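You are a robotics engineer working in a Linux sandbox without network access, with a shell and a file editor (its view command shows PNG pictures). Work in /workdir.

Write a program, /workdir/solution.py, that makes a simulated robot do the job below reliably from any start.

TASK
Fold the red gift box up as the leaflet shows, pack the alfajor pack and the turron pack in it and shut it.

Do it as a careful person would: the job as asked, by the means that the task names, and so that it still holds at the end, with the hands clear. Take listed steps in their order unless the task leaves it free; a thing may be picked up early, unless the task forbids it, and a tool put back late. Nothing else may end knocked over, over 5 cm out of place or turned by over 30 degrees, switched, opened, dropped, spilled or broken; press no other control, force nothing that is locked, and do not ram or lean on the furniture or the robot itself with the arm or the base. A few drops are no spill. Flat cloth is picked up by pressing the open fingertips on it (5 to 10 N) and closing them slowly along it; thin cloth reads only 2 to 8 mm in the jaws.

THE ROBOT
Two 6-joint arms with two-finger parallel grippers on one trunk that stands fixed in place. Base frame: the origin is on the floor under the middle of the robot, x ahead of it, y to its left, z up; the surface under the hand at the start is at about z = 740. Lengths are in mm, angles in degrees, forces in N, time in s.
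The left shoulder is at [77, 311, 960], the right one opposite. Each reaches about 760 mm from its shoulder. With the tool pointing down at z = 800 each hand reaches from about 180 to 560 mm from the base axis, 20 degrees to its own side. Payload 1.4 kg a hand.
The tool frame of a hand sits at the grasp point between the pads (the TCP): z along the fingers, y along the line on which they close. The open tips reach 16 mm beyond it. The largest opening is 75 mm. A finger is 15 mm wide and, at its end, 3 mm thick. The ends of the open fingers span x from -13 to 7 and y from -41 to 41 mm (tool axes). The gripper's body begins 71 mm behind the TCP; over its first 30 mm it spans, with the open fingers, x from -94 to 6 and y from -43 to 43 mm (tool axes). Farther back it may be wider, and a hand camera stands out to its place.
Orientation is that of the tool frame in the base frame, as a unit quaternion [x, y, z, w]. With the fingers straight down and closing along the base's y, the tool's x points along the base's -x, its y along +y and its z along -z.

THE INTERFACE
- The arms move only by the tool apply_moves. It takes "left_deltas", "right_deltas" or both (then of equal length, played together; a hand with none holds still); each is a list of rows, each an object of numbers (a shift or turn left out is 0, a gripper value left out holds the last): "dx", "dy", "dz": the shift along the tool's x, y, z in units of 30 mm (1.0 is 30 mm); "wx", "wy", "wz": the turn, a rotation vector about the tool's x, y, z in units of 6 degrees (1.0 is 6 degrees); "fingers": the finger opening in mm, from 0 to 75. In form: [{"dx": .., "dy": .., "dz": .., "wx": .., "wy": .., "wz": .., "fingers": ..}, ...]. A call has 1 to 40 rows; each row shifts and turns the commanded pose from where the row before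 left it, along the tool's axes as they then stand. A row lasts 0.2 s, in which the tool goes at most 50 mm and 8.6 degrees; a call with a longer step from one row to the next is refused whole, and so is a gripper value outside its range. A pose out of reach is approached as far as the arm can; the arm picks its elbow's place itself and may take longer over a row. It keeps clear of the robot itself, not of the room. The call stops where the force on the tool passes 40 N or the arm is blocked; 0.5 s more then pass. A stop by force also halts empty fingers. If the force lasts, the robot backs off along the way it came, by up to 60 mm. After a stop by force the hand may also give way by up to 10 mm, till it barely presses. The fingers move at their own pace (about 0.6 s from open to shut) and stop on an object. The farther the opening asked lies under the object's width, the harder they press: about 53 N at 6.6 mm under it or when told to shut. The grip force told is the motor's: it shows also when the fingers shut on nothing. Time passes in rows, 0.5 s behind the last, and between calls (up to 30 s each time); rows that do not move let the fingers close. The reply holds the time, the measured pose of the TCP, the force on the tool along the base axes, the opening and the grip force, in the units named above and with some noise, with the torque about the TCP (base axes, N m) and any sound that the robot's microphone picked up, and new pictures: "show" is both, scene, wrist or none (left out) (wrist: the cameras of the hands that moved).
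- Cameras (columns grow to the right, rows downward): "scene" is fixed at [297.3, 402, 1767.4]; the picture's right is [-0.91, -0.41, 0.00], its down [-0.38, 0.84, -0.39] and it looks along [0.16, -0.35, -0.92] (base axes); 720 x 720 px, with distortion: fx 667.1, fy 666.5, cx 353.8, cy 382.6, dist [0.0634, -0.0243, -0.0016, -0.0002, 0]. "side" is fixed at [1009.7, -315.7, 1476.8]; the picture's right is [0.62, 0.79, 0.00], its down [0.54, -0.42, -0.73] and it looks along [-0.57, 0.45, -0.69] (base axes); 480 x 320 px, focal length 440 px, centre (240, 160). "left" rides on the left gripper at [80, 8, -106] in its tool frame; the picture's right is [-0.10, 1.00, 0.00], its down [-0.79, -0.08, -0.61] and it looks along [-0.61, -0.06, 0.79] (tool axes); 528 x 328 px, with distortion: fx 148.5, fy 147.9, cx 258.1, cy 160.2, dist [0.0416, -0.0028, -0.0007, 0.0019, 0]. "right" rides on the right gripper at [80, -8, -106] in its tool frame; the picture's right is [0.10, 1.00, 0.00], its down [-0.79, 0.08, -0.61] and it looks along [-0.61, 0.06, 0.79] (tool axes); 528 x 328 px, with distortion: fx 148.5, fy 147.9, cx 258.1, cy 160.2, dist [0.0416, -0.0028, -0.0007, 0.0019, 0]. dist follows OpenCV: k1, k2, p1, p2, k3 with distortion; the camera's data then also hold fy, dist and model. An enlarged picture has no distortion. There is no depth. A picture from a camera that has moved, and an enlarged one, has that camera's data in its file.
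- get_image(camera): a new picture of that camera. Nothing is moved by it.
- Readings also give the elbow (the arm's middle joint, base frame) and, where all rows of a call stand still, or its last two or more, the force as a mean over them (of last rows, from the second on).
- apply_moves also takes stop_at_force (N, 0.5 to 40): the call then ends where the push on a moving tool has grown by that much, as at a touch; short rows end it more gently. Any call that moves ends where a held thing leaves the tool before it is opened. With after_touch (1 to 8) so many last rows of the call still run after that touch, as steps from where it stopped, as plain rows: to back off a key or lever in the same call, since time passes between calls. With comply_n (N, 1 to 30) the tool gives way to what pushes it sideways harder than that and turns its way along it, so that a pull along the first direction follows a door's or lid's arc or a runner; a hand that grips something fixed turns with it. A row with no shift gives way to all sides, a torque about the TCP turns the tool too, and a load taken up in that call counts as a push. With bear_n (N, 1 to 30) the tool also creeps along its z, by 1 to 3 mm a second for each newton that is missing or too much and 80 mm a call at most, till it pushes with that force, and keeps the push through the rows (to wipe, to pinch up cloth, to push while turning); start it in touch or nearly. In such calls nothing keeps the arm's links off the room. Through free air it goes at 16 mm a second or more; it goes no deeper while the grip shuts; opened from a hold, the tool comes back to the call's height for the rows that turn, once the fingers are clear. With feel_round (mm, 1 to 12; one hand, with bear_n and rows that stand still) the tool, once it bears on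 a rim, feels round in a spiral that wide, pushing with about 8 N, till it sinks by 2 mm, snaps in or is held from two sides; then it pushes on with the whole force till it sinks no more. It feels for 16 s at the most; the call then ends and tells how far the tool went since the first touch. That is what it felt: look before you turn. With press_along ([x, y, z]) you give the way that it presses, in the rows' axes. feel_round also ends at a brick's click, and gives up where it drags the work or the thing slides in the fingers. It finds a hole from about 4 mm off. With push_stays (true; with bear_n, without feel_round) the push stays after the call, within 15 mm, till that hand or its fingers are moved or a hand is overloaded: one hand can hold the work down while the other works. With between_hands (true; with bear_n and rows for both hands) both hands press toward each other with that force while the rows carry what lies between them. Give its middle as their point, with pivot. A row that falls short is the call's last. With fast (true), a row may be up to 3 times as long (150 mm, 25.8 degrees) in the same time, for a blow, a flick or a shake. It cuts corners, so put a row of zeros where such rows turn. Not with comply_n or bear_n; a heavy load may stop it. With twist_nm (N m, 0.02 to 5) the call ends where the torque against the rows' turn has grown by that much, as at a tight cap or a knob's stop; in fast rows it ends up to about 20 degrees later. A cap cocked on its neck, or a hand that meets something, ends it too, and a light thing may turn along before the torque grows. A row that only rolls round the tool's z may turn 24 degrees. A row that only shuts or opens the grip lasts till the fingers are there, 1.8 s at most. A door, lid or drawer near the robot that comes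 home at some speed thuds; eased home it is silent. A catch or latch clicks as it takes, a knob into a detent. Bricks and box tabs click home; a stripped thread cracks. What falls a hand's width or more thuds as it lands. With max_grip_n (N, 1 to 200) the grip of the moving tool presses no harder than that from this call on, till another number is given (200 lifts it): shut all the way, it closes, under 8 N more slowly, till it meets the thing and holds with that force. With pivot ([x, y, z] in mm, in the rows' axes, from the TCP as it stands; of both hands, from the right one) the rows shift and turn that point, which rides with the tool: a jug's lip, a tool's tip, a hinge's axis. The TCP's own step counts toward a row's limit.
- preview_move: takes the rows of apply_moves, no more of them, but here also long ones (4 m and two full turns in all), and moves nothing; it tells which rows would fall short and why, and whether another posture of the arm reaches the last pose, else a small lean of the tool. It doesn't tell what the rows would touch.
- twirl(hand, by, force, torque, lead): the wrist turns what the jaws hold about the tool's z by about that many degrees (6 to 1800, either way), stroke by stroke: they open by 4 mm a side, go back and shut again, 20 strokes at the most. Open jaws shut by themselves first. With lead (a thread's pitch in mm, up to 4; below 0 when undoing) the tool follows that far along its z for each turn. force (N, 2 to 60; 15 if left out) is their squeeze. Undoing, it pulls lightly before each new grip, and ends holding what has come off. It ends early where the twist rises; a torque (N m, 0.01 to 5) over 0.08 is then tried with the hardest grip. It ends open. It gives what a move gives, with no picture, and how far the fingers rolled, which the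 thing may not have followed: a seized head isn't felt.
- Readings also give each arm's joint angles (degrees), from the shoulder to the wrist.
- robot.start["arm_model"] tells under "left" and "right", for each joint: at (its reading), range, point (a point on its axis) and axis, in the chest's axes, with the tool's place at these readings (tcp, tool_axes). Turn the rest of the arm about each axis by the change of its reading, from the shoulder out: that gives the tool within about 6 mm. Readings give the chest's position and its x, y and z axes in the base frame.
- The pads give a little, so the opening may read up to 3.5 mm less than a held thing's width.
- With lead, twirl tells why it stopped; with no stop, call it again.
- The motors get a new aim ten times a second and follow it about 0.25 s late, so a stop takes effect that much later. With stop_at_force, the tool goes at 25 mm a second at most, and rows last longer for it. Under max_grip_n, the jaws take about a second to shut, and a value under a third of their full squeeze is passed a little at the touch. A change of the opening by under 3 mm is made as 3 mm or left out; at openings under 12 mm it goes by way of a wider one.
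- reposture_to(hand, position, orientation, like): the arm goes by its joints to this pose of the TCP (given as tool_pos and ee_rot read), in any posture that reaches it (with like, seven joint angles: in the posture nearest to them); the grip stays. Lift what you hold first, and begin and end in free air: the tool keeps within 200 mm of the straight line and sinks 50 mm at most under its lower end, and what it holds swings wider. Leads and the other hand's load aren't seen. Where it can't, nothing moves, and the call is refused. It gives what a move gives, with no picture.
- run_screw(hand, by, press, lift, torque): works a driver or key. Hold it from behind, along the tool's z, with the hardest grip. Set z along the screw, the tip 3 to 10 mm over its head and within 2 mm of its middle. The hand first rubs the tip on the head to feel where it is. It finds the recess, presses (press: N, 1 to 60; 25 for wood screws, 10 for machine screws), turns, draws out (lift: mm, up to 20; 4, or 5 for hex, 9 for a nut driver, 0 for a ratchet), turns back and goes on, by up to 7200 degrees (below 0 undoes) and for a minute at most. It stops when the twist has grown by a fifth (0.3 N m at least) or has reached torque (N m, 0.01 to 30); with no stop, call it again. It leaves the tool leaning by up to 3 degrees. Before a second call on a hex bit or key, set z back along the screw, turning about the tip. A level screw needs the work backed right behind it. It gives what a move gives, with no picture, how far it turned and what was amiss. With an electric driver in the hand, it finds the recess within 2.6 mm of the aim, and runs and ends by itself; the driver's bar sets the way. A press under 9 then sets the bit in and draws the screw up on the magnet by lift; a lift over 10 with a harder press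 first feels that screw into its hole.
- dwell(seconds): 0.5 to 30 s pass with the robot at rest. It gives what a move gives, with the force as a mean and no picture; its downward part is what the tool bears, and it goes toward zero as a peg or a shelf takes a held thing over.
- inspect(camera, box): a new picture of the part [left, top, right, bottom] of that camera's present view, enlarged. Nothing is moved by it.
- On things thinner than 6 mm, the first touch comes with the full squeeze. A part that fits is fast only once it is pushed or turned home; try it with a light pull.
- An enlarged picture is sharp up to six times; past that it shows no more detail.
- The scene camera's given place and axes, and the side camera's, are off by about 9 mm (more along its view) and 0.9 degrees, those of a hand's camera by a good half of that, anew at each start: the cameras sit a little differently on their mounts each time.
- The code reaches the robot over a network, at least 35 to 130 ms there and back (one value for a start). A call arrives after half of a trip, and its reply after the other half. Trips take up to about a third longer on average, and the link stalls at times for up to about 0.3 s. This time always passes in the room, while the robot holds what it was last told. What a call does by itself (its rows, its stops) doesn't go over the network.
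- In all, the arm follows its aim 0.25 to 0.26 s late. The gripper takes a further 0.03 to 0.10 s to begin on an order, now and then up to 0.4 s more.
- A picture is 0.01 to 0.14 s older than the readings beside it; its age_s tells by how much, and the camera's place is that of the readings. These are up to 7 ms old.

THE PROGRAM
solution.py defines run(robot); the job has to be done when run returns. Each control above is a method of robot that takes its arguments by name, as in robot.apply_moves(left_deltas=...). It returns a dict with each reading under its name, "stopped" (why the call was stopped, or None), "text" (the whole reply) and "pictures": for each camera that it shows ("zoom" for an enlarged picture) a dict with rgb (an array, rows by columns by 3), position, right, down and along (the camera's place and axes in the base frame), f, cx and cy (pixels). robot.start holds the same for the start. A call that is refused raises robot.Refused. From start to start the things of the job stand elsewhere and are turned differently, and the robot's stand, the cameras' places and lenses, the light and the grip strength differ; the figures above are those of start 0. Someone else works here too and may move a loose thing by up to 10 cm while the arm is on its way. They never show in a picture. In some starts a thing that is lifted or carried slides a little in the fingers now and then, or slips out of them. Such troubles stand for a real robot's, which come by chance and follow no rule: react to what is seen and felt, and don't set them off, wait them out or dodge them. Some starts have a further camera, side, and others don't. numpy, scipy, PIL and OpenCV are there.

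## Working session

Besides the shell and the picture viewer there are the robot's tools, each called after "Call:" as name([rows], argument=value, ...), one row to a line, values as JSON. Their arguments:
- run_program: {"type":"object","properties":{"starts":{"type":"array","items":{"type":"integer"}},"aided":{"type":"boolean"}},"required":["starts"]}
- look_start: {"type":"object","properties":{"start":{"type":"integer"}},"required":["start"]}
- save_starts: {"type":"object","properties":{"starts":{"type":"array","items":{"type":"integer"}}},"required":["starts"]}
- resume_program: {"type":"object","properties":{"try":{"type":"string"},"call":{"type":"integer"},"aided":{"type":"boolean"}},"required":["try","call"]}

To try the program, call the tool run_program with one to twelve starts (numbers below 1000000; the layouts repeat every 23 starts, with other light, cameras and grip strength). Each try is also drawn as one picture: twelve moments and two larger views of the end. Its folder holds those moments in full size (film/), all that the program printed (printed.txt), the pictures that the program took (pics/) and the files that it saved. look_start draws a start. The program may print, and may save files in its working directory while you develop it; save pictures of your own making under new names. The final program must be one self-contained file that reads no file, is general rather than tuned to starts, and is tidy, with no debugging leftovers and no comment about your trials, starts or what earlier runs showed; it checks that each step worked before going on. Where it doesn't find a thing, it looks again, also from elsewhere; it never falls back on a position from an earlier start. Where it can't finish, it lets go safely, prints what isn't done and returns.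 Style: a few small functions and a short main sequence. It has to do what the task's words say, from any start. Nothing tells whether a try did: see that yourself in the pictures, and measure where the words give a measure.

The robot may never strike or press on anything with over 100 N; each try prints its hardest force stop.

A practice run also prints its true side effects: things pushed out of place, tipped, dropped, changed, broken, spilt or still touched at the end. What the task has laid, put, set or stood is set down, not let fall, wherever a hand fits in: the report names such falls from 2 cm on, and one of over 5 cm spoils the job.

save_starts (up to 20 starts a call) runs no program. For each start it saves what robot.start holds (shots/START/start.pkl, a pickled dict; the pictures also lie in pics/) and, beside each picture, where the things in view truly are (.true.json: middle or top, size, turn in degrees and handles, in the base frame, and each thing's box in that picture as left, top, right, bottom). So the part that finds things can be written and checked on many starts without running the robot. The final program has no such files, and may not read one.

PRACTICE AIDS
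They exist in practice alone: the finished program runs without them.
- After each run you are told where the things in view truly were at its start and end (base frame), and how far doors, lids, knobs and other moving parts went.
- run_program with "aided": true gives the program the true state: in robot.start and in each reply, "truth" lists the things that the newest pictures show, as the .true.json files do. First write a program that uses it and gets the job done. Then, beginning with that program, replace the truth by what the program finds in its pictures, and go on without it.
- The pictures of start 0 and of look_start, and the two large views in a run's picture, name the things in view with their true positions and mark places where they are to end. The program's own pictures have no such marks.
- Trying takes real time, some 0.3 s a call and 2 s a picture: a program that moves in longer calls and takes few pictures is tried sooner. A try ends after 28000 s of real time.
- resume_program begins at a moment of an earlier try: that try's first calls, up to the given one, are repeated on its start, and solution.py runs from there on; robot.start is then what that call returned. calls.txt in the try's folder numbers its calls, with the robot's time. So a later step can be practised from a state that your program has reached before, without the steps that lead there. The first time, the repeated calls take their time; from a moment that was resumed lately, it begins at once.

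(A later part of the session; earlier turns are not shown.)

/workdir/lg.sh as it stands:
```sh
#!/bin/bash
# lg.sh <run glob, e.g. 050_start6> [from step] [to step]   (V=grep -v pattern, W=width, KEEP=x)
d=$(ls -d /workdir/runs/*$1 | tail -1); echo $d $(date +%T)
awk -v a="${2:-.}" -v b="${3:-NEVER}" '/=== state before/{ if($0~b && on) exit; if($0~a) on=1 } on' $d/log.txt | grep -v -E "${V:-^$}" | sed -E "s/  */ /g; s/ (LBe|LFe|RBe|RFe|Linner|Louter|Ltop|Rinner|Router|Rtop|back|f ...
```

```bash
cd /workdir && cat src/b_vis.py
```

```text
# ---------------------------------------------------------------- seeing

class View:
    """A picture with its camera's lens and stated pose."""

    def __init__(self, picture):
        self.rgb = cv2.GaussianBlur(np.asarray(picture["rgb"], np.float32), (0, 0), 0.6)
        r, g, b = np.moveaxis(self.rgb, 2, 0)
        self.red = (r - g) / (r + g + 20)
        self.warm = (r - b) / (r + b + 20)
        self.card = np.where(self.red > 0.28, 1.0, np.where(self.red > 0.03, -1.0, 0.0))  # 0 where the grey robot may hide it
        self.focal = np.array([picture["f"], picture.get("fy", picture["f"])])
        self.centre = np.array([picture["cx"], picture["cy"]])
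        self.dist = picture.get("dist", np.zeros(5))
        self.pose = pose(picture["position"])
        self.pose[:3, :3] = Rotation.from_matrix(np.c_[picture["right"], picture["down"], picture["along"]]).as_matrix()

    def project(self, points):
        d = (np.asarray(points, float) - self.pose[:3, 3]) @ self.pose[:3, :3]
        x, y = np.moveaxis(d[..., :2] / np.maximum(d[..., 2:], 1), -1, 0)
        k1, k2, p1, p2, k3 = self.dist
        r2 = np.minimum(x * x + y * y, 6)
        k = 1 + k1 * r2 + k2 * r2 ** 2 + k3 * r2 ** 3
        bent = [x * k + 2 * p1 * x * y + p2 * (r2 + 2 * x * x), y * k + p1 * (r2 + 2 * y * y) + 2 * p2 * x * y]
        return self.centre + self.focal * np.stack(bent, -1)

    def overlook(self, chain, radius):
        """Within the radius of a chain of links, what is not red may hide card."""
        mask = np.zeros(self.red.shape, np.uint8)
        for point in np.linspace(chain[:-1], chain[1:], 8).reshape(-1, 3):
            cv2.circle(mask, np.int32(self.project(point).clip(-2000, 2000)), int(self.focal[0] * radius / np.linalg.norm(point - self.pose[:3, 3])), 1, -1)
        self.card[(mask > 0) & (self.card < 0)] = 0

    def cover(self, frames):
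        """The pixels that the card would cover."""
        mask = np.zeros(self.red.shape, np.float32)
        for name, outline in OUTLINES.items():
            ring = np.linspace(outline, np.roll(outline, -1, 0), 6, axis=1).reshape(-1, 3)
            pixels = np.clip(self.project(face(self, frames[name], ring)), -2000, 2000)
            cv2.fillPoly(mask, [np.int32(pixels * 16)], 1, shift=4)
        return mask


def sample(image, pixels):
    return map_coordinates(image, [pixels[..., 1], pixels[..., 0]], order=1, cval=np.nan)


def face(view, frame, points):
    """Points of a panel, on the face that the camera sees."""
    normal = frame[:3, 2]
    return place(frame, points) + normal * CARD / 2 * np.sign((view.pose[:3, 3] - place(frame, points[0])) @ normal)


def rim_points(outline, spacing=5):
    """Points along a panel's edges, each with the way along the edge and the way out of the panel."""
    rows = []
    for a, b in zip(outline, np.roll(outline, -1, 0)):
        along, out = unit(b - a), np.cross(unit(b - a), Z)
        out *= np.sign(out @ (a - outline.mean(0)))
        rows += [(a + along * s, along, out) for s in np.arange(3, np.linalg.norm(b - a) - 2.9, spacing)]
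    return np.array(rows)


RIMS = {name: rim_points(outline) for name, outline in OUTLINES.items()}


def rim_pixels(view, frames, shift=None):
    """The picture's places of all rim points; shift moves them a millimetre along (1) or out of (2) their edge."""
    return view.project(np.concatenate(
        [face(view, frames[name], rim[:, 0] + (rim[:, shift] if shift else 0)) for name, rim in RIMS.items()]))


def find_edges(view, frames, reach):
    """For the rim points on the card's silhouette: where red ends, looking across the edge by reach pixels."""
    at = rim_pixels(view, frames)
    across = (rim_pixels(view, frames, 1) - at)[:, ::-1] * (1, -1)
    across /= np.linalg.norm(across, axis=1, keepdims=True) + 1e-9
    across *= np.sign(((rim_pixels(view, frames, 2) - at) * across).sum(1, keepdims=True))
    cover = view.cover(frames)
    free = (sample(cover, at + 2.5 * across) < 0.2) & (sample(cover, at + 5 * across) < 0.2)
    offsets = np.arange(-reach - 2, reach + 2.1, 0.5)
    line = at[:, None] + offsets[:, None] * across[:, None]
    red, warm = sample(view.red, line), sample(view.warm, line)
    drop = np.nan_to_num(red[:, :-8] - red[:, 8:]) * (red[:, :-8] > 0.25) * (red[:, 8:] < 0.25) * (warm[:, 8:] > 0.06)
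    window = drop.argmax(1)[:, None] + np.arange(8)
    slope = np.take_along_axis(np.nan_to_num(red[:, :-1] - red[:, 1:]), window, 1).clip(1e-4) ** 2
    found = ((offsets[window] + 0.25) * slope).sum(1) / slope.sum(1)
    return at + found[:, None] * across, across, free & (drop.max(1) > 0.15)


def fit_edges(views, model, x, spread, reaches=(14, 7, 3, 2)):
    """Adjust x, held near its start by spread, till the card's outline fits the views.

    model(x) gives the panels' frames and may set the views' poses. Returns x and the edge points that fit in each view.
    """
    def misses(x):
        frames = model(x)
        return [((rim_pixels(view, frames) - at) * across).sum(1)[ok] for view, (at, across, ok) in zip(views, edges)]

    start = np.array(x, float)
    for reach in reaches:
        frames = model(x)
        edges = [find_edges(view, frames, reach) for view in views]
        soft = reach / 5

        def cost(x):
            miss = np.concatenate(misses(x))
            return np.r_[np.sign(miss) * soft * np.sqrt(np.log1p((miss / soft) ** 2)), (x - start) / spread]

        x = least_squares(cost, x, x_scale=spread, max_nfev=12).x
    return x, [int((abs(miss) < 1).sum()) for miss in misses(x)]


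GRID = 4.0
PLAN = np.stack(np.meshgrid(np.arange(0, 1000, GRID), np.arange(-600, 700, GRID), indexing="ij"), -1)


def from_above(view, image, height=0):
    """The image laid out over PLAN, at a height above the table."""
    return sample(image, view.project(np.dstack([PLAN, np.full(PLAN.shape[:2], TABLE + height)])))


def best_match(evidence, outlines_at, yaws):
    """The pose on the table at which some outlines hold the most evidence; outlines_at(yaw) gives them about the origin."""
    best = (-np.inf, None)
    for yaw in yaws:
        shape = np.zeros((201, 201), np.float32)
        for outline in outlines_at(yaw):
            cv2.fillPoly(shape, [np.int32(outline[:, 1::-1] / GRID + 100.5)], 1)
        score = fftconvolve(evidence, shape[::-1, ::-1], "same")
        if score.max() > best[0]:
            best = (score.max(), on_table(*PLAN[np.unravel_index(score.argmax(), score.shape)], yaw))
    return best[1]


def match_box(view, near, angles, yaws):
    """Roughly where the box stands, from the red that a view shows; near is a first guess, for the perspective."""
    def outlines_at(yaw):
        frames, eye = fold(on_table(*near[:2, 3], yaw), angles), view.pose[:3, 3]
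        rays = [place(frames[name], outline) - eye for name, outline in OUTLINES.items()]
        return [eye + ray * (TABLE - eye[2]) / ray[:, 2:] - near[:3, 3] for ray in rays]

    return best_match(np.nan_to_num(from_above(view, view.card)), outlines_at, yaws)


def match_angles(views, box, angles, free):
    """Roughly how far the free creases are bent, from the red that the views show."""
    def merit(name, angle):
        frames = fold(box, {**angles, name: angle})
        return sum((view.cover(frames) * view.card).sum() for view in views) - 2 * abs(angle - angles.get(name, 0))

    for name in free:
        angles = {**angles, name: max(range(0, 121, 4), key=lambda angle: merit(name, angle))}
    return angles


def find_blank(view):
    """The flat blank's pose as this view has it; the view's own pose is put right by the blank's outline."""
    box = match_box(view, on_table(0, 0, 0), {}, range(0, 360, 4))
    frames, stated = fold(box, {}), view.pose

    def model(x):
        view.pose = stated @ pose(x[:3], x[3:])
        return frames

    _, (points,) = fit_edges([view], model, np.zeros(6), np.array([30, 30, 30, 6, 6, 6]))
    if points < 80:
        raise Failed("the flat box is not to be seen")
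    return box


def free_room(view, box):
    """The bare table round the flat blank: its near edge (x), its far end (x), and where the packs and their board begin (y)."""
    card = cv2.dilate(np.uint8(from_above(view, view.cover(fold(box, {}))) > 0), np.ones((5, 5)))
    shades = [np.log(from_above(view, view.rgb[..., colour]) + 15) for colour in (0, 2)]
    edges = np.uint8((sum(np.hypot(*np.gradient(shade)) for shade in shades) > 0.13) & (card == 0))
    lines = cv2.morphologyEx(cv2.dilate(edges, np.ones((2, 1))), cv2.MORPH_OPEN, np.ones((1, 16)))
    xs, ys = PLAN[:, 0, 0], PLAN[0, :, 1]
    x, y, _ = place(box, (0, 50, 0))
    near = max(xs[(xs < 350) & (cv2.dilate(lines, np.ones((5, 1)))[:, abs(ys) < 380].sum(1) > 75)], default=x - 150)
    far = min(xs[(xs > near + 400) & (edges[:, abs(ys - 170) < 220].sum(1) > 8)], default=near + 450)
    packs = [top for score, top in (find_label(view, name, MID_TABLE, 380) for name in LABELS) if score > SEEN]
    margins = np.array([*product((-1, 1), (-1, 1), [0])]) * (70, 50 if len(packs) == 2 else 140, 0)
    right = max((place(top, margins)[:, 1].max() for top in packs), default=y - 250)
    return near, far, right


def draw_label(ground, ink, name, cuts, foot, bars=(), rings=()):
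    """A pack's top, a pixel to the millimetre: its name (letters between the cuts along x, from foot up to y = 19), bars and rings."""
    def pixel(x, y):
        return int(4 * x + 210), int(4 * y + 96)

    label = np.full((192, 420, 3), ground, np.float32)
    for letter, begin, end in zip(name, cuts, cuts[1:]):
        glyph = cv2.putText(np.zeros((90, 90), np.uint8), letter, (6, 78), cv2.FONT_HERSHEY_TRIPLEX, 3, 1, 5)
        x, y, width, height = cv2.boundingRect(glyph)
        (left, low), (right, high) = pixel(begin + 0.3, foot), pixel(end - 0.3, 19)
        label[low:high, left:right][cv2.resize(glyph[y + height:y:-1, x:x + width], (right - left, high - low)) > 0] = ink
    for a, b, colour in bars:
        cv2.rectangle(label, pixel(*a), pixel(*b), colour, -1)
    for ring in rings:
        cv2.circle(label, pixel(*ring), 37, (205, 198, 197), -1)
        cv2.circle(label, pixel(*ring), 37, (165, 110, 60), 7)
    return cv2.resize(label, (105, 48), interpolation=cv2.INTER_AREA)


MID_TABLE = pose((450, -100, TABLE + 28))
SEEN = 0.62  # the least match of a label that is really there
LABELS = {
    "alfajor": draw_label((200, 187, 165), (105, 70, 40), "ALFAJORES", (-46, -34, -24, -15, -4.5, 3, 15, 27.5, 37.5, 46), 7.5,
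                          [((27, -16), (38, -9), (160, 138, 115)), ((42, -18), (47, -11), (160, 138, 115))], [(x, -9.5) for x in (-36.3, -14, 8.5)]),
    "turron": draw_label((85, 35, 105), (205, 180, 165), "TURRON", np.linspace(-47.5, 46.5, 7), 5,
                         [((26, -17.4), (47.5, -11.4), (140, 105, 135)), ((-47, -19.9), (19.7, -0.4), (195, 155, 105))]),
}


def detail(image, grid):
    """The print in an image with this many millimetres to the pixel, rid of shadows and glare."""
    image = np.log(image.clip(0) + 30)
    return cv2.GaussianBlur(image, (0, 0), 1.2 / grid) - cv2.GaussianBlur(image, (0, 0), 7 / grid)


def match_label(view, name, near, reach, yaws, grid=1):
    """How well a pack's label matches at best, and its pose there: in the plane of near, within reach of it, turned by one of the yaws."""
    margin = slice(4 // grid, -4 // grid)
    label = detail(cv2.resize(cv2.GaussianBlur(LABELS[name], (0, 0), 1), None, fx=1 / grid, fy=1 / grid), grid)[margin, margin]
    steps = np.arange(-reach - 60, reach + 60.1, grid)
    pixels = np.float32(view.project(place(near, np.stack(np.meshgrid(steps, steps, [0]), -1)[:, :, 0])))
    flat = cv2.remap(view.rgb, pixels, None, cv2.INTER_LINEAR)
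    flat = detail(flat + np.float32(np.random.default_rng(0).normal(0, 2, flat.shape)), grid)  # the noise keeps blank places from matching
    middle, best = (len(steps) - 1) / 2, (-1, near)
    for yaw in yaws:
        turned = cv2.warpAffine(flat, cv2.getRotationMatrix2D((middle, middle), yaw, 1), flat.shape[:2], borderMode=cv2.BORDER_REFLECT)
        _, score, _, corner = cv2.minMaxLoc(cv2.matchTemplate(turned, label, cv2.TM_CCOEFF_NORMED))
        if score > best[0]:
            shift = grid * (corner + (np.array(label.shape[1::-1]) - 1) / 2 - middle)
            best = (score, near @ pose(turn=yaw * Z) @ pose((*shift, 0)))
    return best


def find_label(view, name, near, reach):
    """The match and the pose of a pack's top, at any turn, in the plane of near."""
    _, rough = match_label(view, name, near, reach, range(0, 360, 6), 2)
    return match_label(view, name, rough, 10, range(-5, 6))


def settle_label(view, name, near, reach):
    """The same from close by, where it shows if the pack lies higher, lower or aslant."""
    score, top = find_label(view, name, near, reach)
    while True:
        ray = top[:3, 3] - view.pose[:3, 3]
        others = [pose(rise * ray / ray[2]) @ top for rise in (-8, -4, 4, 8)] + [top @ pose(turn=by * axis) for by in (-8, 8) for axis in (X, Y)]
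        better, other = max((match_label(view, name, near, 0, range(-4, 5, 2)) for near in others), key=itemgetter(0))
        if better < score + 0.015:
            return score, top
        score, top = match_label(view, name, other, 0, range(-2, 3))
```

```bash
cd /workdir && W=260 ./lg.sh 059_start111 close_right_side | head -120
```

```text
/workdir/runs/059_start111 04:48:56
[202 332s] === state before close_right_side call 202
[203 332s] truth ([437.0, 130.0, 742.0], -83.0, 0) back=70 front=73 LBe=60 LFe=74 Lwing=41 RBe=73 RFe=75
[203 332s] scene fit [437.1 131.2] -85.1 [199, 199] {'back': 68}
[204 336s] L tip [421.7 168.5 832.9] off [4.3 0. -3.5] F [-0.4 -0.2 1.2] w 20.3
[205 341s] L tip [451.7 169.2 808.3] off [4.2 -1.9 4.8] F [-1.3 2.4 14.3] w 20.3
[206 341s] truth ([438.0, 131.0, 742.0], -85.0, 0) front=73 LBe=60 LFe=74 Lwing=18 lid=-2 RBe=73 RFe=75
[207 342s] L tip [452.3 168.5 828. ] off [2.1 -1.1 -1.9] F [-0.8 0.5 -0.1] w 20.3
[208 345s] L tip [407.7 242.9 909.4] off [0.4 -1.2 -0.6] F [0.3 1.5 -0.4] w 20.3
[209 347s] L tip [358.2 189.3 805.2] off [3.3 2.1 -3.8] F [-0.1 0.3 -0.1] w 54.2
[210 347s] truth ([438.0, 131.0, 742.0], -85.0, 0) back=80 front=72 LBe=60 LFe=74 Lwing=31 RBe=73 RFe=75
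[210 347s] scene fit [438.5 132.5] -86.7 [208, 208] {'back': 77}
[211 347s] truth ([438.0, 131.0, 742.0], -85.0, 0) back=80 front=72 LBe=60 LFe=74 Lwing=31 RBe=73 RFe=75
[211 347s] hand fit [433.7 132.7] -87.1 95 {'back': 77}
[212 351s] L tip [367.4 152.6 771.3] off [1.9 -0.7 -0.1] F [-0.4 0.1 0.6] w 2.3
[213 355s] L tip [374.7 59.8 856.6] off [1.1 -2.7 -0.6] F [-0.5 0.5 0.7] w 2.0
[214 355s] truth ([444.0, 79.0, 822.0], -81.0, 60) back=74 front=74 LBe=60 LFe=74 RBe=78 RFe=78 Router=59
[216 363s] L tip [313.5 189.9 817.4] off [3.8 -1.5 -0.4] F [0.5 0.1 1.1] w 30.0
[217 366s] R tip [443.3 -111.4 789.7] off [-4.8 -0.4 -2.1] F [0.7 -0.9 0.3] w 0.0
[217 366s] L tip [429.9 193. 821.8] off [0.8 -3.7 0.6] F [0.3 0.1 0.9] w 0.0
[218 366s] truth ([440.0, 126.0, 741.0], -83.0, 0) back=73 front=75 LBe=60 LFe=74 Lwing=31 Router=29
[218 366s] scene fit [440.7 127.7] -84.7 [202, 202] {'back': 71, 'right outer': 28}
[219 366s] truth ([440.0, 126.0, 741.0], -83.0, 0) back=73 front=75 LBe=60 LFe=74 Lwing=31 Router=29
[219 366s] hand fit [442.5 127.2] -85.2 121 {'back': 73, 'right outer': 31}
[220 368s] R tip [449.3 -68. 776.8] off [-1.6 0. 1.3] F [-0.2 -0.5 1.3] w 0.0
[221 371s] L tip [441.2 145.6 745.7] off [0.3 -1.5 -0.9] F [0.7 0.3 0.9] w 0.0
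[222 372s] L tip [441.6 145.5 746. ] off [0.7 -1.6 -0.5] F [0.2 1.1 8.2] w 0.0
[223 372s] L tip [442.7 146.1 746.6] off [1.8 -1.1 0.1] F [0. 2.2 15.9] w 0.0
[224 373s] L tip [442.7 146. 746.6] off [1.9 -1.1 0.1] F [0.1 1.4 17.8] w 0.0
[224 373s] drop [-1.1] [True, True, True]
[225 380s] R tip [475.9 54.7 810.6] off [3.2 0.3 4.2] F [-0.6 -2.1 4.4] w 47.2
[226 380s] truth ([440.0, 126.0, 741.0], -83.0, 0) back=71 front=73 LBe=60 LFe=74 RBe=109 RFe=108 Rinner=16 Router=95 Rtop=51
[227 382s] L tip [437.4 200.6 823. ] off [1. 0.7 -2.4] F [0.3 0. -1.1] w 0.0
[228 385s] L tip [424.1 167. 837. ] off [1.1 2.5 0.6] F [-0.3 -0.3 -0.2] w 19.9
[229 389s] L tip [441.5 164.3 809.5] off [1.5 -1.6 5.9] F [-0.5 3.1 17.4] w 19.9
[230 389s] truth ([440.0, 126.0, 741.0], -83.0, 0) back=71 LBe=60 LFe=77 Lwing=31 RBe=100 Rinner=18 Rtop=60
[231 393s] L tip [452.4 164.2 811.1] off [-0.6 -2.8 7.6] F [-4.4 3.2 18.6] w 19.9
[232 393s] truth ([440.0, 126.0, 741.0], -83.0, 0) front=86 LBe=61 LFe=77 Lwing=15 lid=-2 Rinner=17 Rtop=63
[233 397s] R tip [472.9 52. 761.5] off [-0.2 2.2 -0. ] F [-0.6 -0.8 2. ] w 33.1
[234 397s] truth ([440.0, 126.0, 741.0], -83.0, 0) front=82 LBe=61 LFe=77 Lwing=15 lid=-2 Rinner=82 Rtop=73
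[235 399s] R tip [474.9 41.5 760.3] off [1. 1.8 0.3] F [0.9 1.6 -1.3] w 8.6
[236 399s] truth ([441.0, 126.0, 741.0], -83.0, 0) front=83 LBe=64 LFe=77 Lwing=16 lid=-2 Rinner=112 Rtop=68
[237 400s] R tip [475.1 41.9 760.8] off [1.2 2.2 0.8] F [0.2 1.7 0.3] w 9.0
[238 401s] R tip [475.7 41.9 760.9] off [1.7 2.2 5.9] F [-2.7 -1.3 7.8] w 9.0
[239 402s] R tip [476.4 42. 761.5] off [2.4 2.3 6.5] F [-1.8 -0.4 9.5] w 9.0
[240 403s] R tip [477.6 43.9 763.8] off [3.6 4.2 8.8] F [-2.5 0.5 17.4] w 9.0
[241 405s] R tip [476.8 43. 762.5] off [2.8 3.3 7.5] F [-3.3 -1.7 17.1] w 9.4
[242 406s] R tip [477.9 43.7 764. ] off [4. 4. 9.] F [-1.6 -1. 21.8] w 9.4
[243 407s] R tip [476.9 43. 762.7] off [2.9 3.3 7.7] F [-3.1 -0.8 25.6] w 9.4
[244 408s] R tip [474.9 40.7 758.9] off [0.9 1. 3.9] F [-3.7 -3.1 28.4] w 9.4
[245 409s] R tip [473.4 40.7 755.9] off [-0.5 0.9 0.9] F [-3.2 -1.7 28.4] w 9.4
[246 410s] R tip [475.4 41.6 758. ] off [1.4 1.9 3. ] F [-1.1 0.6 33.7] w 9.4
[247 411s] R tip [475.7 42. 758.6] off [1.8 2.3 3.6] F [-1.7 1.1 37.3] w 9.4
[248 415s] R tip [476.5 40.8 760.7] off [2.6 1.1 0.7] F [-1.2 0.2 -0.2] w 8.6
[249 415s] truth ([442.0, 126.0, 742.0], -83.0, 0) front=83 LBe=64 LFe=77 Lwing=17 lid=-2 Rinner=108 Rtop=72
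[250 416s] R tip [476.5 41. 761.1] off [2.6 1.3 1.1] F [0.4 0.7 -0.7] w 9.4
[251 417s] R tip [477.2 40.9 761.4] off [3.3 1.2 6.4] F [-2.5 -2.1 7.7] w 9.4
[252 418s] R tip [476.8 41.8 760.7] off [2.9 2.1 5.7] F [-4.4 -2.3 10.8] w 9.4
[253 419s] R tip [477.9 42.2 761.6] off [3.9 2.5 6.6] F [-0.8 -0.4 11. ] w 9.4
[254 420s] R tip [478.9 43.5 762.8] off [4.9 3.8 7.8] F [-1.3 1. 16.2] w 9.4
[255 421s] !! heard: click, click
[255 421s] R tip [478.4 43.3 762.1] off [4.5 3.6 7.1] F [-1.8 -1.7 20.2] w 9.4
[256 424s] R tip [473.9 40. 839.7] off [-0. 0.3 -0.3] F [1.4 0.5 -1.1] w 29.6
[257 424s] truth ([442.0, 126.0, 742.0], -83.0, 0) LBe=64 LFe=77 Lwing=17 Rinner=100 Rtop=79
[258 425s] L tip [452.4 164.5 830.6] off [-0.2 -0.2 -0.9] F [0.2 0.5 -1. ] w 19.9
[259 428s] L tip [412.7 240.5 908.8] off [-0.3 0.4 -1.2] F [1.3 -0.2 -0.6] w 19.9
[260 431s] R tip [228.3 -483. 962.6] off [-2.2 -0.1 2.6] F [1.6 -1.3 1. ] w 29.6
[260 431s] === state before close_left_side call 260
[261 433s] L tip [379.8 142.2 825.9] off [-0.5 -3.9 -1.6] F [0. -0.2 1.1] w 53.8
[262 433s] truth ([445.0, 129.0, 741.0], -86.0, 0) LBe=60 LFe=77 Lwing=27 Rinner=100 Rtop=79
[262 433s] scene fit [446.1 130.3] -87.3 [152, 152] {}
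[263 433s] truth ([445.0, 129.0, 741.0], -86.0, 0) LBe=60 LFe=77 Lwing=27 Rinner=100 Rtop=79
[263 433s] hand fit [444.3 128.2] -87.2 105 {}
[264 436s] L tip [382.5 148.3 770. ] off [-1.1 -0.9 -2.5] F [0.9 -0.3 0.6] w 2.0
[265 441s] L tip [372.6 137.6 827.2] off [4.5 -8.7 11.1] F [-0.1 -3.5 6.6] w 2.3
[266 441s] truth ([436.0, 113.0, 813.0], -84.0, 36) back=83 LBe=64 LFe=78 Louter=21 Ltop=12 Rinner=100 Rtop=79
[268 449s] L tip [333.3 79.2 839.1] off [0.7 -0.9 -1.3] F [0.9 -1.3 0.3] w 30.0
[269 452s] L tip [409. 305.7 792.5] off [3. 1.1 0.7] F [0.1 0.7 1.2] w 0.0
[269 452s] R tip [427.4 -22.2 829.8] off [-3.5 3.3 -0.2] F [0.3 0.6 0.8] w 39.8
[270 452s] truth ([440.0, 70.0, 741.0], -83.0, 0) Louter=6 Rinner=100 Rtop=79
[270 452s] scene fit [436.1 83.2] -84.2 [135, 133] {'left outer': 26}
[271 452s] truth ([440.0, 70.0, 741.0], -83.0, 0) Louter=6 Rinner=100 Rtop=79
[272 452s] truth ([440.0, 70.0, 741.0], -83.0, 0) Louter=6 Rinner=100 Rtop=79
[272 452s] hand fit [439.9 81.8] -84.9 81 {'left outer': 23}
[273 455s] L tip [411.4 321.4 790.4] off [0.9 0. -1.3] F [0.6 0.1 1. ] w 0.0
[273 455s] R tip [435.3 -7.8 831.8] off [-0.6 0.9 1.8] F [-0.1 -0.6 0.4] w 39.8
[274 455s] truth ([440.0, 70.0, 741.0], -83.0, 0) Louter=6 Rinner=100 Rtop=79
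[274 455s] scene fit [437.5 72.5] -84.9 [170, 168] {'left outer': 10}
[275 455s] truth ([440.0, 70.0, 741.0], -83.0, 0) Louter=6 Rinner=100 Rtop=79
[276 455s] truth ([440.0, 70.0, 741.0], -83.0, 0) Louter=6 Rinner=100 Rtop=79
[276 455s] hand fit [438.8 73. ] -84.4 166 {'left outer': 8}
[276 455s] FAILED close_left_side the left side wall does not stand off the table
[277 457s] L tip [410.9 321.4 790. ] off [-0.3 0.1 -0.2] F [-0.1 0. 0.2] w 14.8
[277 457s] R tip [434.6 -7.9 831.1] off [-0.7 -0.3 -0.6] F [-0.5 -0.4 0.1] w 54.6
[278 458s] L tip [377.4 360.5 818.4] off [0.1 -0.6 -1.5] F [-0.4 0.2 0.3] w 14.8
[279 460s] L tip [228.6 482.9 960.9] off [-1.9 0. 0.9] F [0. 0.1 0.9] w 14.8
[280 461s] R tip [402.6 -10.7 878.5] off [0.2 -0.2 -3.3] F [0.5 1.4 -0.2] w 54.6
[281 464s] R tip [229.6 -482.3 967.9] off [-0.9 0.5 7.9] F [-1.2 1. -0.2] w 54.6
[282 464s] truth ([440.0, 70.0, 741.0], -83.0, 0) LBe=60 LFe=78 Lwing=27 Louter=6
[282 464s] scene fit [441.2 70.4] -83.5 [115, 113] {'left outer': 11}
[283 467s] L tip [378.7 85.6 830.2] off [0.4 -1.7 2.7] F [0.5 0.4 -0.1] w 53.8
[284 467s] truth ([440.0, 70.0, 741.0], -83.0, 0) LBe=60 LFe=78 Lwing=27 Louter=6 Rinner=100 Rtop=79
[284 467s] scene fit [440. 74.5] -83.5 [105, 105] {'left outer': 14}
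[285 467s] truth ([440.0, 70.0, 741.0], -83.0, 0) LBe=60 LFe=78 Lwing=27 Louter=6 Rinner=100 Rtop=79
[285 467s] hand fit [440.7 71.7] -83.6 73 {'left outer': 9}
[286 470s] L tip [377.5 88.4 774.1] off [-1.3 -0.5 1.6] F [0.2 -0.3 1.2] w 2.3
[287 474s] L tip [371.9 136.6 829.4] off [3.8 -9.6 13.3] F [0.2 -4.3 8.1] w 2.3
[288 474s] truth ([435.0, 109.0, 814.0], -85.0, 36) back=83 LBe=63 LFe=78 Louter=20 Ltop=12 Rinner=100 Rtop=79
[290 483s] L tip [331.8 79.8 840.2] off [-0.7 -0.3 -0.3] F [1.4 0. -0.5] w 30.0
[291 486s] L tip [408. 307.2 795.5] off [2. 2.7 3.8] F [1.6 -0.3 0.3] w 0.0
[291 486s] R tip [432.6 -27.5 830.8] off [1.8 -2. 0.8] F [0.3 -0.7 -0.1] w 39.8
[292 486s] truth ([441.0, 69.0, 741.0], -83.0, 0) Louter=7 Rinner=100 Rtop=79
[292 486s] scene fit [438.7 74.3] -84.3 [165, 158] {'left outer': 16}
[293 486s] truth ([441.0, 69.0, 741.0], -83.0, 0) Louter=7 Rinner=100 Rtop=79
[294 486s] truth ([441.0, 69.0, 741.0], -83.0, 0) Louter=7 Rinner=100 Rtop=79
[294 486s] hand fit [442.2 72. ] -84.3 164 {'left outer': 8}
[294 486s] FAILED close_left_side the left side wall does not stand off the table
[295 488s] L tip [408.3 307. 795.9] off [0.7 -0.1 0.6] F [-0.2 0.3 -0.1] w 14.8
[295 488s] R tip [432.6 -28.8 830.2] off [-0. -1.5 -0.7] F [0.8 0.1 -0.6] w 54.6
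[296 490s] L tip [374.7 346.7 824. ] off [-0.3 -0. -2. ] F [0.6 0.1 -0.5] w 14.8
```

```bash
cd /workdir && W=220 ./lg.sh 059_start111 fold_left_ears close_right_side; ls runs/059_start111 runs/059_start111/pics | tr '\n' ' ' | cut -c1-3000; cat zooms.py
```

```text
/workdir/runs/059_start111 04:49:08
[139 218s] === state before fold_left_ears call 139
[140 218s] truth ([392.0, 86.0, 741.0], 9.0, 0) back=79 front=78
[140 218s] scene fit [390.5 88.2] 7.4 [155, 155] {'back': 78}
[141 221s] L tip [226.3 484.2 963.2] off [-4.2 1.4 3.2] F [0. -0.2 -0.9] w 0.0
[141 221s] R tip [230.2 -481. 961. ] off [-0.3 1.8 1. ] F [0.5 0.2 0. ] w 0.0
[142 224s] L tip [365.4 7.2 818.8] off [3. -1.6 -5.3] F [0.3 -0.7 0.7] w 54.2
[143 224s] truth ([392.0, 86.0, 741.0], 9.0, 0) back=79 front=78
[143 224s] scene fit [390.4 89.1] 7.2 [130, 131] {'back': 78}
[144 224s] truth ([392.0, 86.0, 741.0], 9.0, 0) back=79 front=78
[144 224s] hand fit [390.5 87.6] 7.4 121 {'back': 78}
[145 228s] L tip [376.1 20.5 769.5] off [1. 0.4 -2.5] F [1.2 -1.2 2.3] w 2.0
[146 233s] L tip [370. 148.9 770.6] off [1.8 0.7 -1.3] F [1.4 -0.6 -0.8] w 2.0
[147 233s] truth ([437.0, 129.0, 743.0], -83.0, 1) back=78 front=78
[149 236s] L tip [316.2 160.1 834.6] off [1.8 -1.1 -1.8] F [1.6 -0.8 -0.3] w 30.0
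[150 238s] L tip [227.3 482.7 958.1] off [-3.2 -0.1 -1.9] F [-0.6 -0.5 0. ] w 30.0
[151 242s] L tip [338.3 281.1 789.4] off [1. 1.1 0.4] F [0. 1. 1.2] w 0.0
[151 242s] R tip [448.6 -67. 771.6] off [1.6 -3.3 -2.4] F [-1.4 -1.3 1. ] w 49.9
[152 242s] truth ([437.0, 129.0, 741.0], -83.0, 0) front=78
[152 242s] scene fit [437.4 131.1] -84.6 [249, 248] {'back': 76}
[153 242s] truth ([437.0, 129.0, 741.0], -83.0, 0) front=78
[153 242s] hand fit [435.3 128.6] -85.3 222 {'back': 77}
[154 244s] R tip [445.5 -67.9 744.6] off [-0.6 -2.7 0.5] F [-0.8 -0.9 1.5] w 49.9
[155 245s] R tip [446.8 -66.7 745.5] off [0.7 -1.5 1.5] F [1.3 -0.5 13.2] w 49.9
[156 246s] R tip [446.5 -67.2 744.1] off [0.4 -2. 0.1] F [-0.2 -1.4 18.9] w 49.9
[157 247s] R tip [446.7 -66.7 744.3] off [0.5 -1.6 0.3] F [0.7 -1.2 24.2] w 49.9
[157 247s] drop [-2.6] [True, True, True]
[158 251s] L tip [400.7 188.3 767.9] off [0.1 0.3 -2.7] F [0.6 0.4 0.1] w 0.0
[159 251s] truth ([437.0, 129.0, 742.0], -83.0, 0) back=78 front=74 LFe=136
[161 257s] L tip [376.6 283.8 764.7] off [1. 0.5 -1.6] F [0.4 0.2 -0.4] w 0.0
[162 263s] L tip [486.8 201.7 786. ] off [25.9 8.7 14.3] F [-0.6 8.7 6. ] w 0.0
[163 263s] truth ([463.0, 122.0, 754.0], -91.0, 5) back=85 LBe=106 LFe=78 Lwing=74 Router=2 Rtop=2
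[165 269s] L tip [475. 291. 779.6] off [1.9 -0.3 -0.7] F [-0.7 -0.4 -0.4] w 0.0
[166 270s] R tip [441.1 -73.2 797.7] off [-0.7 -1.3 -1.5] F [-0.7 -0.8 -0.9] w 49.9
[167 272s] L tip [340.1 281.8 787. ] off [2.9 2.7 -0.2] F [1.4 -0.5 -0.6] w 0.0
[168 272s] truth ([462.0, 122.0, 742.0], -91.0, 0) front=70 LBe=60 LFe=74
[168 272s] scene fit [462.1 123.2] -92.9 [133, 167] {'back': 79, 'left front ear': 76, 'left back ear': 62}
[169 272s] truth ([462.0, 122.0, 742.0], -91.0, 0) front=70 LBe=60 LFe=74
[169 272s] hand fit [461.1 122.7] -93.1 225 {'back': 80, 'left front ear': 77, 'left back ear': 63}
[170 275s] L tip [341.2 281.6 824.6] off [1.6 -0.2 -2.3] F [0.7 -0.2 -1.3] w 0.0
[170 275s] === state before fold_right_ears call 170
[171 275s] truth ([462.0, 122.0, 742.0], -91.0, 0) front=70 LFe=74
[171 275s] scene fit [462.1 123.3] -92.9 [165, 165] {'back': 79}
[172 278s] L tip [230.7 479.2 960.9] off [0.2 -3.7 0.9] F [0.9 -0.1 -0.1] w 0.0
[172 278s] R tip [231.1 -481.8 964. ] off [0.6 1. 4. ] F [-0.3 -0.3 1.4] w 49.9
[173 281s] L tip [384.1 149.2 827.6] off [1.9 -2.2 3.1] F [-0.2 0. 0.6] w 53.8
[174 281s] truth ([462.0, 122.0, 742.0], -91.0, 0) back=80 front=70 LBe=60 LFe=74 Lwing=41
[174 281s] scene fit [462.1 123.2] -92.9 [191, 191] {'back': 79}
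[175 281s] truth ([462.0, 122.0, 742.0], -91.0, 0) back=80 front=70 LBe=60 LFe=74 Lwing=41
[175 281s] hand fit [463.3 122.7] -91.9 67 {'back': 81}
[176 284s] L tip [397.7 149.9 769.8] off [0.6 1. -1.6] F [0. 0.1 0.2] w 2.0
[177 286s] L tip [369.1 148.2 769.7] off [2.9 0.1 -1.8] F [-0.6 0.2 0.2] w 2.0
[178 286s] truth ([439.0, 130.0, 742.0], -83.0, 0) back=77 front=74 LBe=60 LFe=74 Lwing=41
[180 290s] L tip [309.2 140.1 835. ] off [0.4 -3. -2.1] F [0.2 -0.3 0.5] w 30.0
[181 292s] L tip [229.5 483.6 958.6] off [-1. 0.8 -1.4] F [-0.1 0.1 -0.5] w 30.0
[182 296s] R tip [363.8 -36.5 786.5] off [0.2 -1.7 -0.6] F [-0.4 0. 0.1] w 0.0
[182 296s] L tip [409.8 323.4 772. ] off [-3.3 0.6 -1. ] F [-0.9 0.4 0.8] w 49.9
[183 296s] truth ([437.0, 130.0, 741.0], -83.0, 0) front=75 LBe=60 LFe=74 Lwing=41
[183 296s] scene fit [437.8 131.8] -85.2 [183, 183] {'back': 76}
[184 296s] truth ([437.0, 130.0, 741.0], -83.0, 0) front=75 LBe=60 LFe=74 Lwing=41
[184 296s] hand fit [438.4 130.1] -85.5 142 {'back': 77}
[185 298s] L tip [418.1 322.8 743.5] off [-0.2 -0.4 0.5] F [-0.8 -0.3 1. ] w 49.9
[186 299s] L tip [419.1 322.8 743.6] off [0.8 -0.4 0.6] F [0.7 -0.9 10.3] w 49.9
[187 300s] L tip [419.7 322.8 743.4] off [1.4 -0.3 0.4] F [1.3 -0.1 20.5] w 49.9
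[188 301s] L tip [419.1 323.1 743. ] off [0.8 0. -0. ] F [0.2 -0.1 22.4] w 49.9
[188 301s] drop [-0.8] [True, True, True]
[189 305s] R tip [411.3 65. 773.6] off [-0.1 -0.7 1. ] F [1.9 -0.3 1.2] w 0.0
[190 305s] truth ([437.0, 130.0, 742.0], -83.0, 0) back=77 front=73 LBe=60 LFe=74 RFe=130
[192 312s] R tip [399.4 -31.6 766.3] off [-2.9 0.7 -0.7] F [0.5 0.2 -0.2] w 0.0
[193 317s] R tip [473.5 70.7 771.7] off [-0.6 0.1 -0.2] F [-0.8 -0.7 0.5] w 0.0
[194 317s] truth ([437.0, 130.0, 742.0], -83.0, 0) back=70 front=73 LBe=60 LFe=74 RBe=127 RFe=75
[196 323s] R tip [500.4 -24. 782.6] off [-1.4 0.5 2.2] F [-0.8 -0.2 -0.3] w 0.0
[197 325s] L tip [418.9 322.3 795.9] off [1.4 -0.6 -4.1] F [-0.8 -0.6 0.2] w 49.9
[198 327s] R tip [364.8 -34.2 785.8] off [-0.6 -0.2 -1.4] F [2. 0.3 -1.5] w 0.0
[199 327s] truth ([437.0, 130.0, 742.0], -83.0, 0) front=73 LBe=60 LFe=74 Lwing=41 RBe=73 RFe=75
[199 327s] scene fit [437. 131.2] -85.0 [196, 196] {'back': 68, 'right front ear': 77, 'right back ear': 74}
[200 327s] truth ([437.0, 130.0, 742.0], -83.0, 0) front=73 LBe=60 LFe=74 Lwing=41 RBe=73 RFe=75
[200 327s] hand fit [436.5 131.9] -85.2 136 {'back': 69, 'right front ear': 82, 'right back ear': 77}
[201 329s] R tip [363.1 -33.4 823.3] off [-1.1 0.7 -2.4] F [-0.3 0.2 -0.5] w 0.0
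[202 332s] R tip [229.7 -482. 959.5] off [-0.8 0.8 -0.5] F [0.5 0.5 0.8] w 0.0
runs/059_start111: calls.txt film film.png log.txt look_019_scene.pkl look_035_scene.pkl look_036_scene.pkl look_038_scene.pkl look_049_scene.pkl look_051_scene.pkl look_058_scene.pkl look_060_scene.pkl look_067_scene.pkl look_069_scene.pkl look_076_scene.pkl look_078_scene.pkl look_085_scene.pkl look_088_scene.pkl look_089_left.pkl look_099_scene.pkl look_100_left.pkl look_110_scene.pkl look_125_scene.pkl look_137_scene.pkl look_140_scene.pkl look_143_scene.pkl look_144_left.pkl look_152_scene.pkl look_153_left.pkl look_168_scene.pkl look_169_left.pkl look_171_scene.pkl look_174_scene.pkl look_175_left.pkl look_183_scene.pkl look_184_right.pkl look_199_scene.pkl look_200_right.pkl look_203_scene.pkl look_210_scene.pkl look_211_left.pkl look_218_scene.pkl look_219_right.pkl look_262_scene.pkl look_263_left.pkl look_270_scene.pkl look_272_left.pkl look_272_right.pkl look_274_scene.pkl look_276_left.pkl look_276_right.pkl look_282_scene.pkl look_284_scene.pkl look_285_left.pkl look_292_scene.pkl look_294_left.pkl look_294_right.pkl look_300_scene.pkl look_302_scene.pkl look_303_left.pkl look_310_scene.pkl look_312_left.pkl look_312_right.pkl look_318_scene.pkl look_320_scene.pkl look_321_left.pkl look_328_scene.pkl look_330_left.pkl look_330_right.pkl pics printed.txt solution.py state_close_left_side.pkl state_close_right_side.pkl state_fold_left_ears.pkl state_fold_right_ears.pkl state_learn_arms.pkl state_loosen_flap.pkl state_loosen_front.pkl state_raise_back_wall.pkl state_raise_front_wall.pkl state_survey.pkl  runs/059_start111/pics: 000_left.json 000_left.png 000_right.json 000_right.png 000_scene.json 000_scene.png 000_side.json 000_side.png 001_scene.json 001_scene.png 003_scene.json 003_scene.png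 006_left.json 006_left.png 008_left.json 008_left.png 010_left.json 010_left.png 012_left.json 012_left.png 015_left.json 015_left.png 017_left.json 017_left.png 019_left.json 019_left.png 022_scene.json 022_scene.png 025_right.json 025_right.png 027_right.json 027_right.png 029_right.json 029_right.png 031_right.json 031_right.png 034_right.json 034_right.png 036_right.json 036_right.png 038_right.json 038_right.png 041_scene.json 041_scene.png 042_scene.json 042_scene.png 044_scene.json 044_scene.png 057_scene.json 057_scene.png 059_scene.json 059_scene.png 067_scene.json 067_scene.png 069_scene.json 069_scene.png 077_scene.json 077_scene.png 079_scene.json 079_scene.png 087_scene.json 087_scene.png 089_scene.json 089_scene.png 097_scene.json 097_scene.png 100_scene.json 100_scene.png 101_left.json 101_left.png 109_left.json 109_left.png 113_scene.json 113_scene.png 114_left.json 114_left.png 122_left.json 122_left.png 125_scene.json 125_scene.png 133_zoom.json 133_zoom.png 139_zoom.json 139_zoom.png 143_scene.json 143_scene.png 153_zoom.json 153_zoom.png 156_scene.json 156_scene.png 159_scene.json 159_scene.png 162_scene.json 162_scene.png 163_left.json 163_left.png 166_zoom.json 166_zoom.png 172_scene.json 172_scene.png 173_left.json 173_left
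"""zooms.py run call ... : pictures that the program took at these log call numbers"""
import sys,glob,re,cv2,numpy as np,os
ims=[]
def index(run):
    calls=[l.split() for l in open(f'runs/{run}/calls.txt') if l.strip() and l.split()[0].isdigit()]
    pic=[int(c[0]) for c in calls if c[3] in('get_image','inspect')]
    fs=[f for f in sorted(glob.glob(f'runs/{run}/pics/*.png')) if not os.path.basename(f).startswith('000')]
    return dict(zip(pic[-len(fs):],fs))
for a in sys.argv[1:]:
    if 'start' in a: run=a; I=index(run); continue
    im=cv2.imread(I[int(a)]); k=528/max(im.shape[:2]); im=cv2.resize(im,None,fx=k,fy=k,interpolation=cv2.INTER_AREA)
    im=cv2.copyMakeBorder(im,0,528-im.shape[0],0,528-im.shape[1],0); cv2.putText(im,f'{run} {a}',(4,14),0,0.5,(255,255,0),1); ims.append(im)
n=min(3,len(ims)) if len(ims)!=4 else 2; ims+=[ims[0]*0]*(-len(ims)%n)
rows=[np.hstack(ims[i:i+n]) for i in range(0,len(ims),n)]
rows=[r[:np.nonzero(r.any(axis=(1,2)))[0].max()+1] for r in rows]
cv2.imwrite('/tmp/m.png',np.vstack(rows))
```

```bash
cd /workdir && python3 zooms.py 059_start111 159 163 169 266 && echo ok
```

```text
ok
```

View /tmp/m.png

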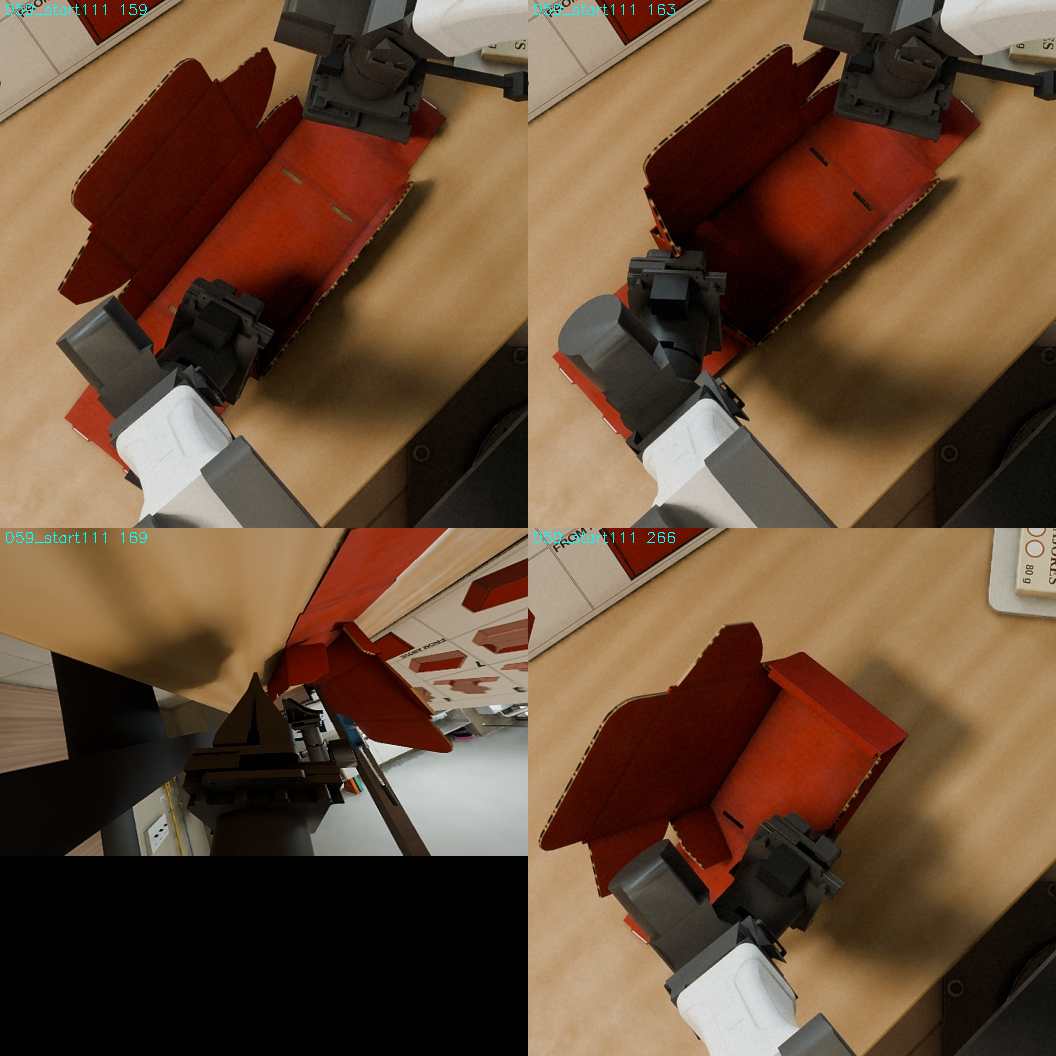

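```bash
cd /workdir && for d in runs/05[3689]_start*; do echo -n "$(basename $d) "; awk '/=== state before fold_left_ears/{on=1} /=== state before close_right_side/{on=0} on' $d/log.txt | grep -o -E "[LR]wing=-?[0-9]+" | sort | uniq | tr '\n' ' '; awk '/=== state before fold_left_ears/{on=1} /=== state before close_right_side/{on=0} on' $d/log.txt | grep -o -E "[LR]Be=1[0-9][0-9]" | tr '\n' ' '; echo; done; cat clr.py | head -60
```

```text
053_start1 
053_start11 LBe=134 RBe=127 
053_start17 LBe=129 RBe=128 
053_start2 LBe=131 RBe=131 
053_start21 LBe=130 RBe=137 
053_start22 LBe=134 RBe=129 
053_start3 LBe=132 RBe=132 
053_start4 LBe=130 RBe=131 
056_start1 LBe=134 RBe=129 
056_start11 LBe=133 RBe=127 
056_start13 LBe=135 RBe=130 
056_start15 
056_start2 LBe=129 RBe=136 
056_start22 LBe=136 RBe=127 
056_start3 LBe=131 RBe=132 
056_start4 LBe=131 RBe=129 
058_start100 LBe=131 RBe=127 
058_start101 LBe=133 RBe=126 
058_start102 LBe=134 RBe=130 
058_start104 LBe=134 RBe=128 
058_start106 LBe=132 RBe=127 
058_start107 LBe=136 RBe=128 
058_start108 LBe=132 RBe=127 
058_start110 LBe=133 RBe=131 
058_start92 LBe=133 RBe=127 
058_start97 LBe=133 RBe=129 
058_start98 LBe=130 RBe=129 
058_start99 LBe=131 RBe=126 
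059_start111 Lwing=41 Lwing=74 LBe=106 RBe=127 
059_start112 LBe=132 RBe=126 
059_start113 LBe=132 RBe=134 
059_start114 LBe=134 RBe=128 
059_start115 LBe=135 RBe=127 
059_start116 LBe=131 RBe=128 
059_start117 LBe=135 RBe=128 
059_start118 LBe=133 RBe=129 
059_start119 
059_start120 LBe=132 RBe=129 
exec(open('fake.py').read())
L,R=Arm('left',1),Arm('right',-1)
A0={'back':90,'front':90,**{f'{s} {p}':90 for s in('left','right') for p in('front ear','back ear','outer','top','inner')}}
def _fill(o):
    c=o[:,:2].astype(np.float32); g=np.stack(np.meshgrid(np.arange(c[:,0].min(),c[:,0].max(),3),np.arange(c[:,1].min(),c[:,1].max(),3)),-1).reshape(-1,2)
    g=[p for p in g if cv2.pointPolygonTest(c,tuple(map(float,p)),False)>=0]
    e=np.linspace(c,np.roll(c,-1,0),40).reshape(-1,2)
    return np.c_[np.r_[g,e],np.full(len(g)+len(e),1.5)]
FILL={k:cKDTree(_fill(o)) for k,o in OUTLINES.items()}
def clear(T,w,box,angles,skip=(),beyond=0):
    G=gripper_points(w); G=place(T,G[G[:,2]<16.1-beyond]); F=fold(box,angles)
    return min((round(FILL[k].query(place(inv(F[k]),G),distance_upper_bound=40)[0].clip(0,40).min()-1.5),k) for k in FILL if k not in skip)
def wx(arm,goals): return min(arm.chain(arm.joints(g.pose))[4][0,3] for g in goals)
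def rate(arm,goals):
    r=arm.room(goals); return round(r if r<0 else min(r,(wx(arm,goals)-225)/2))
```

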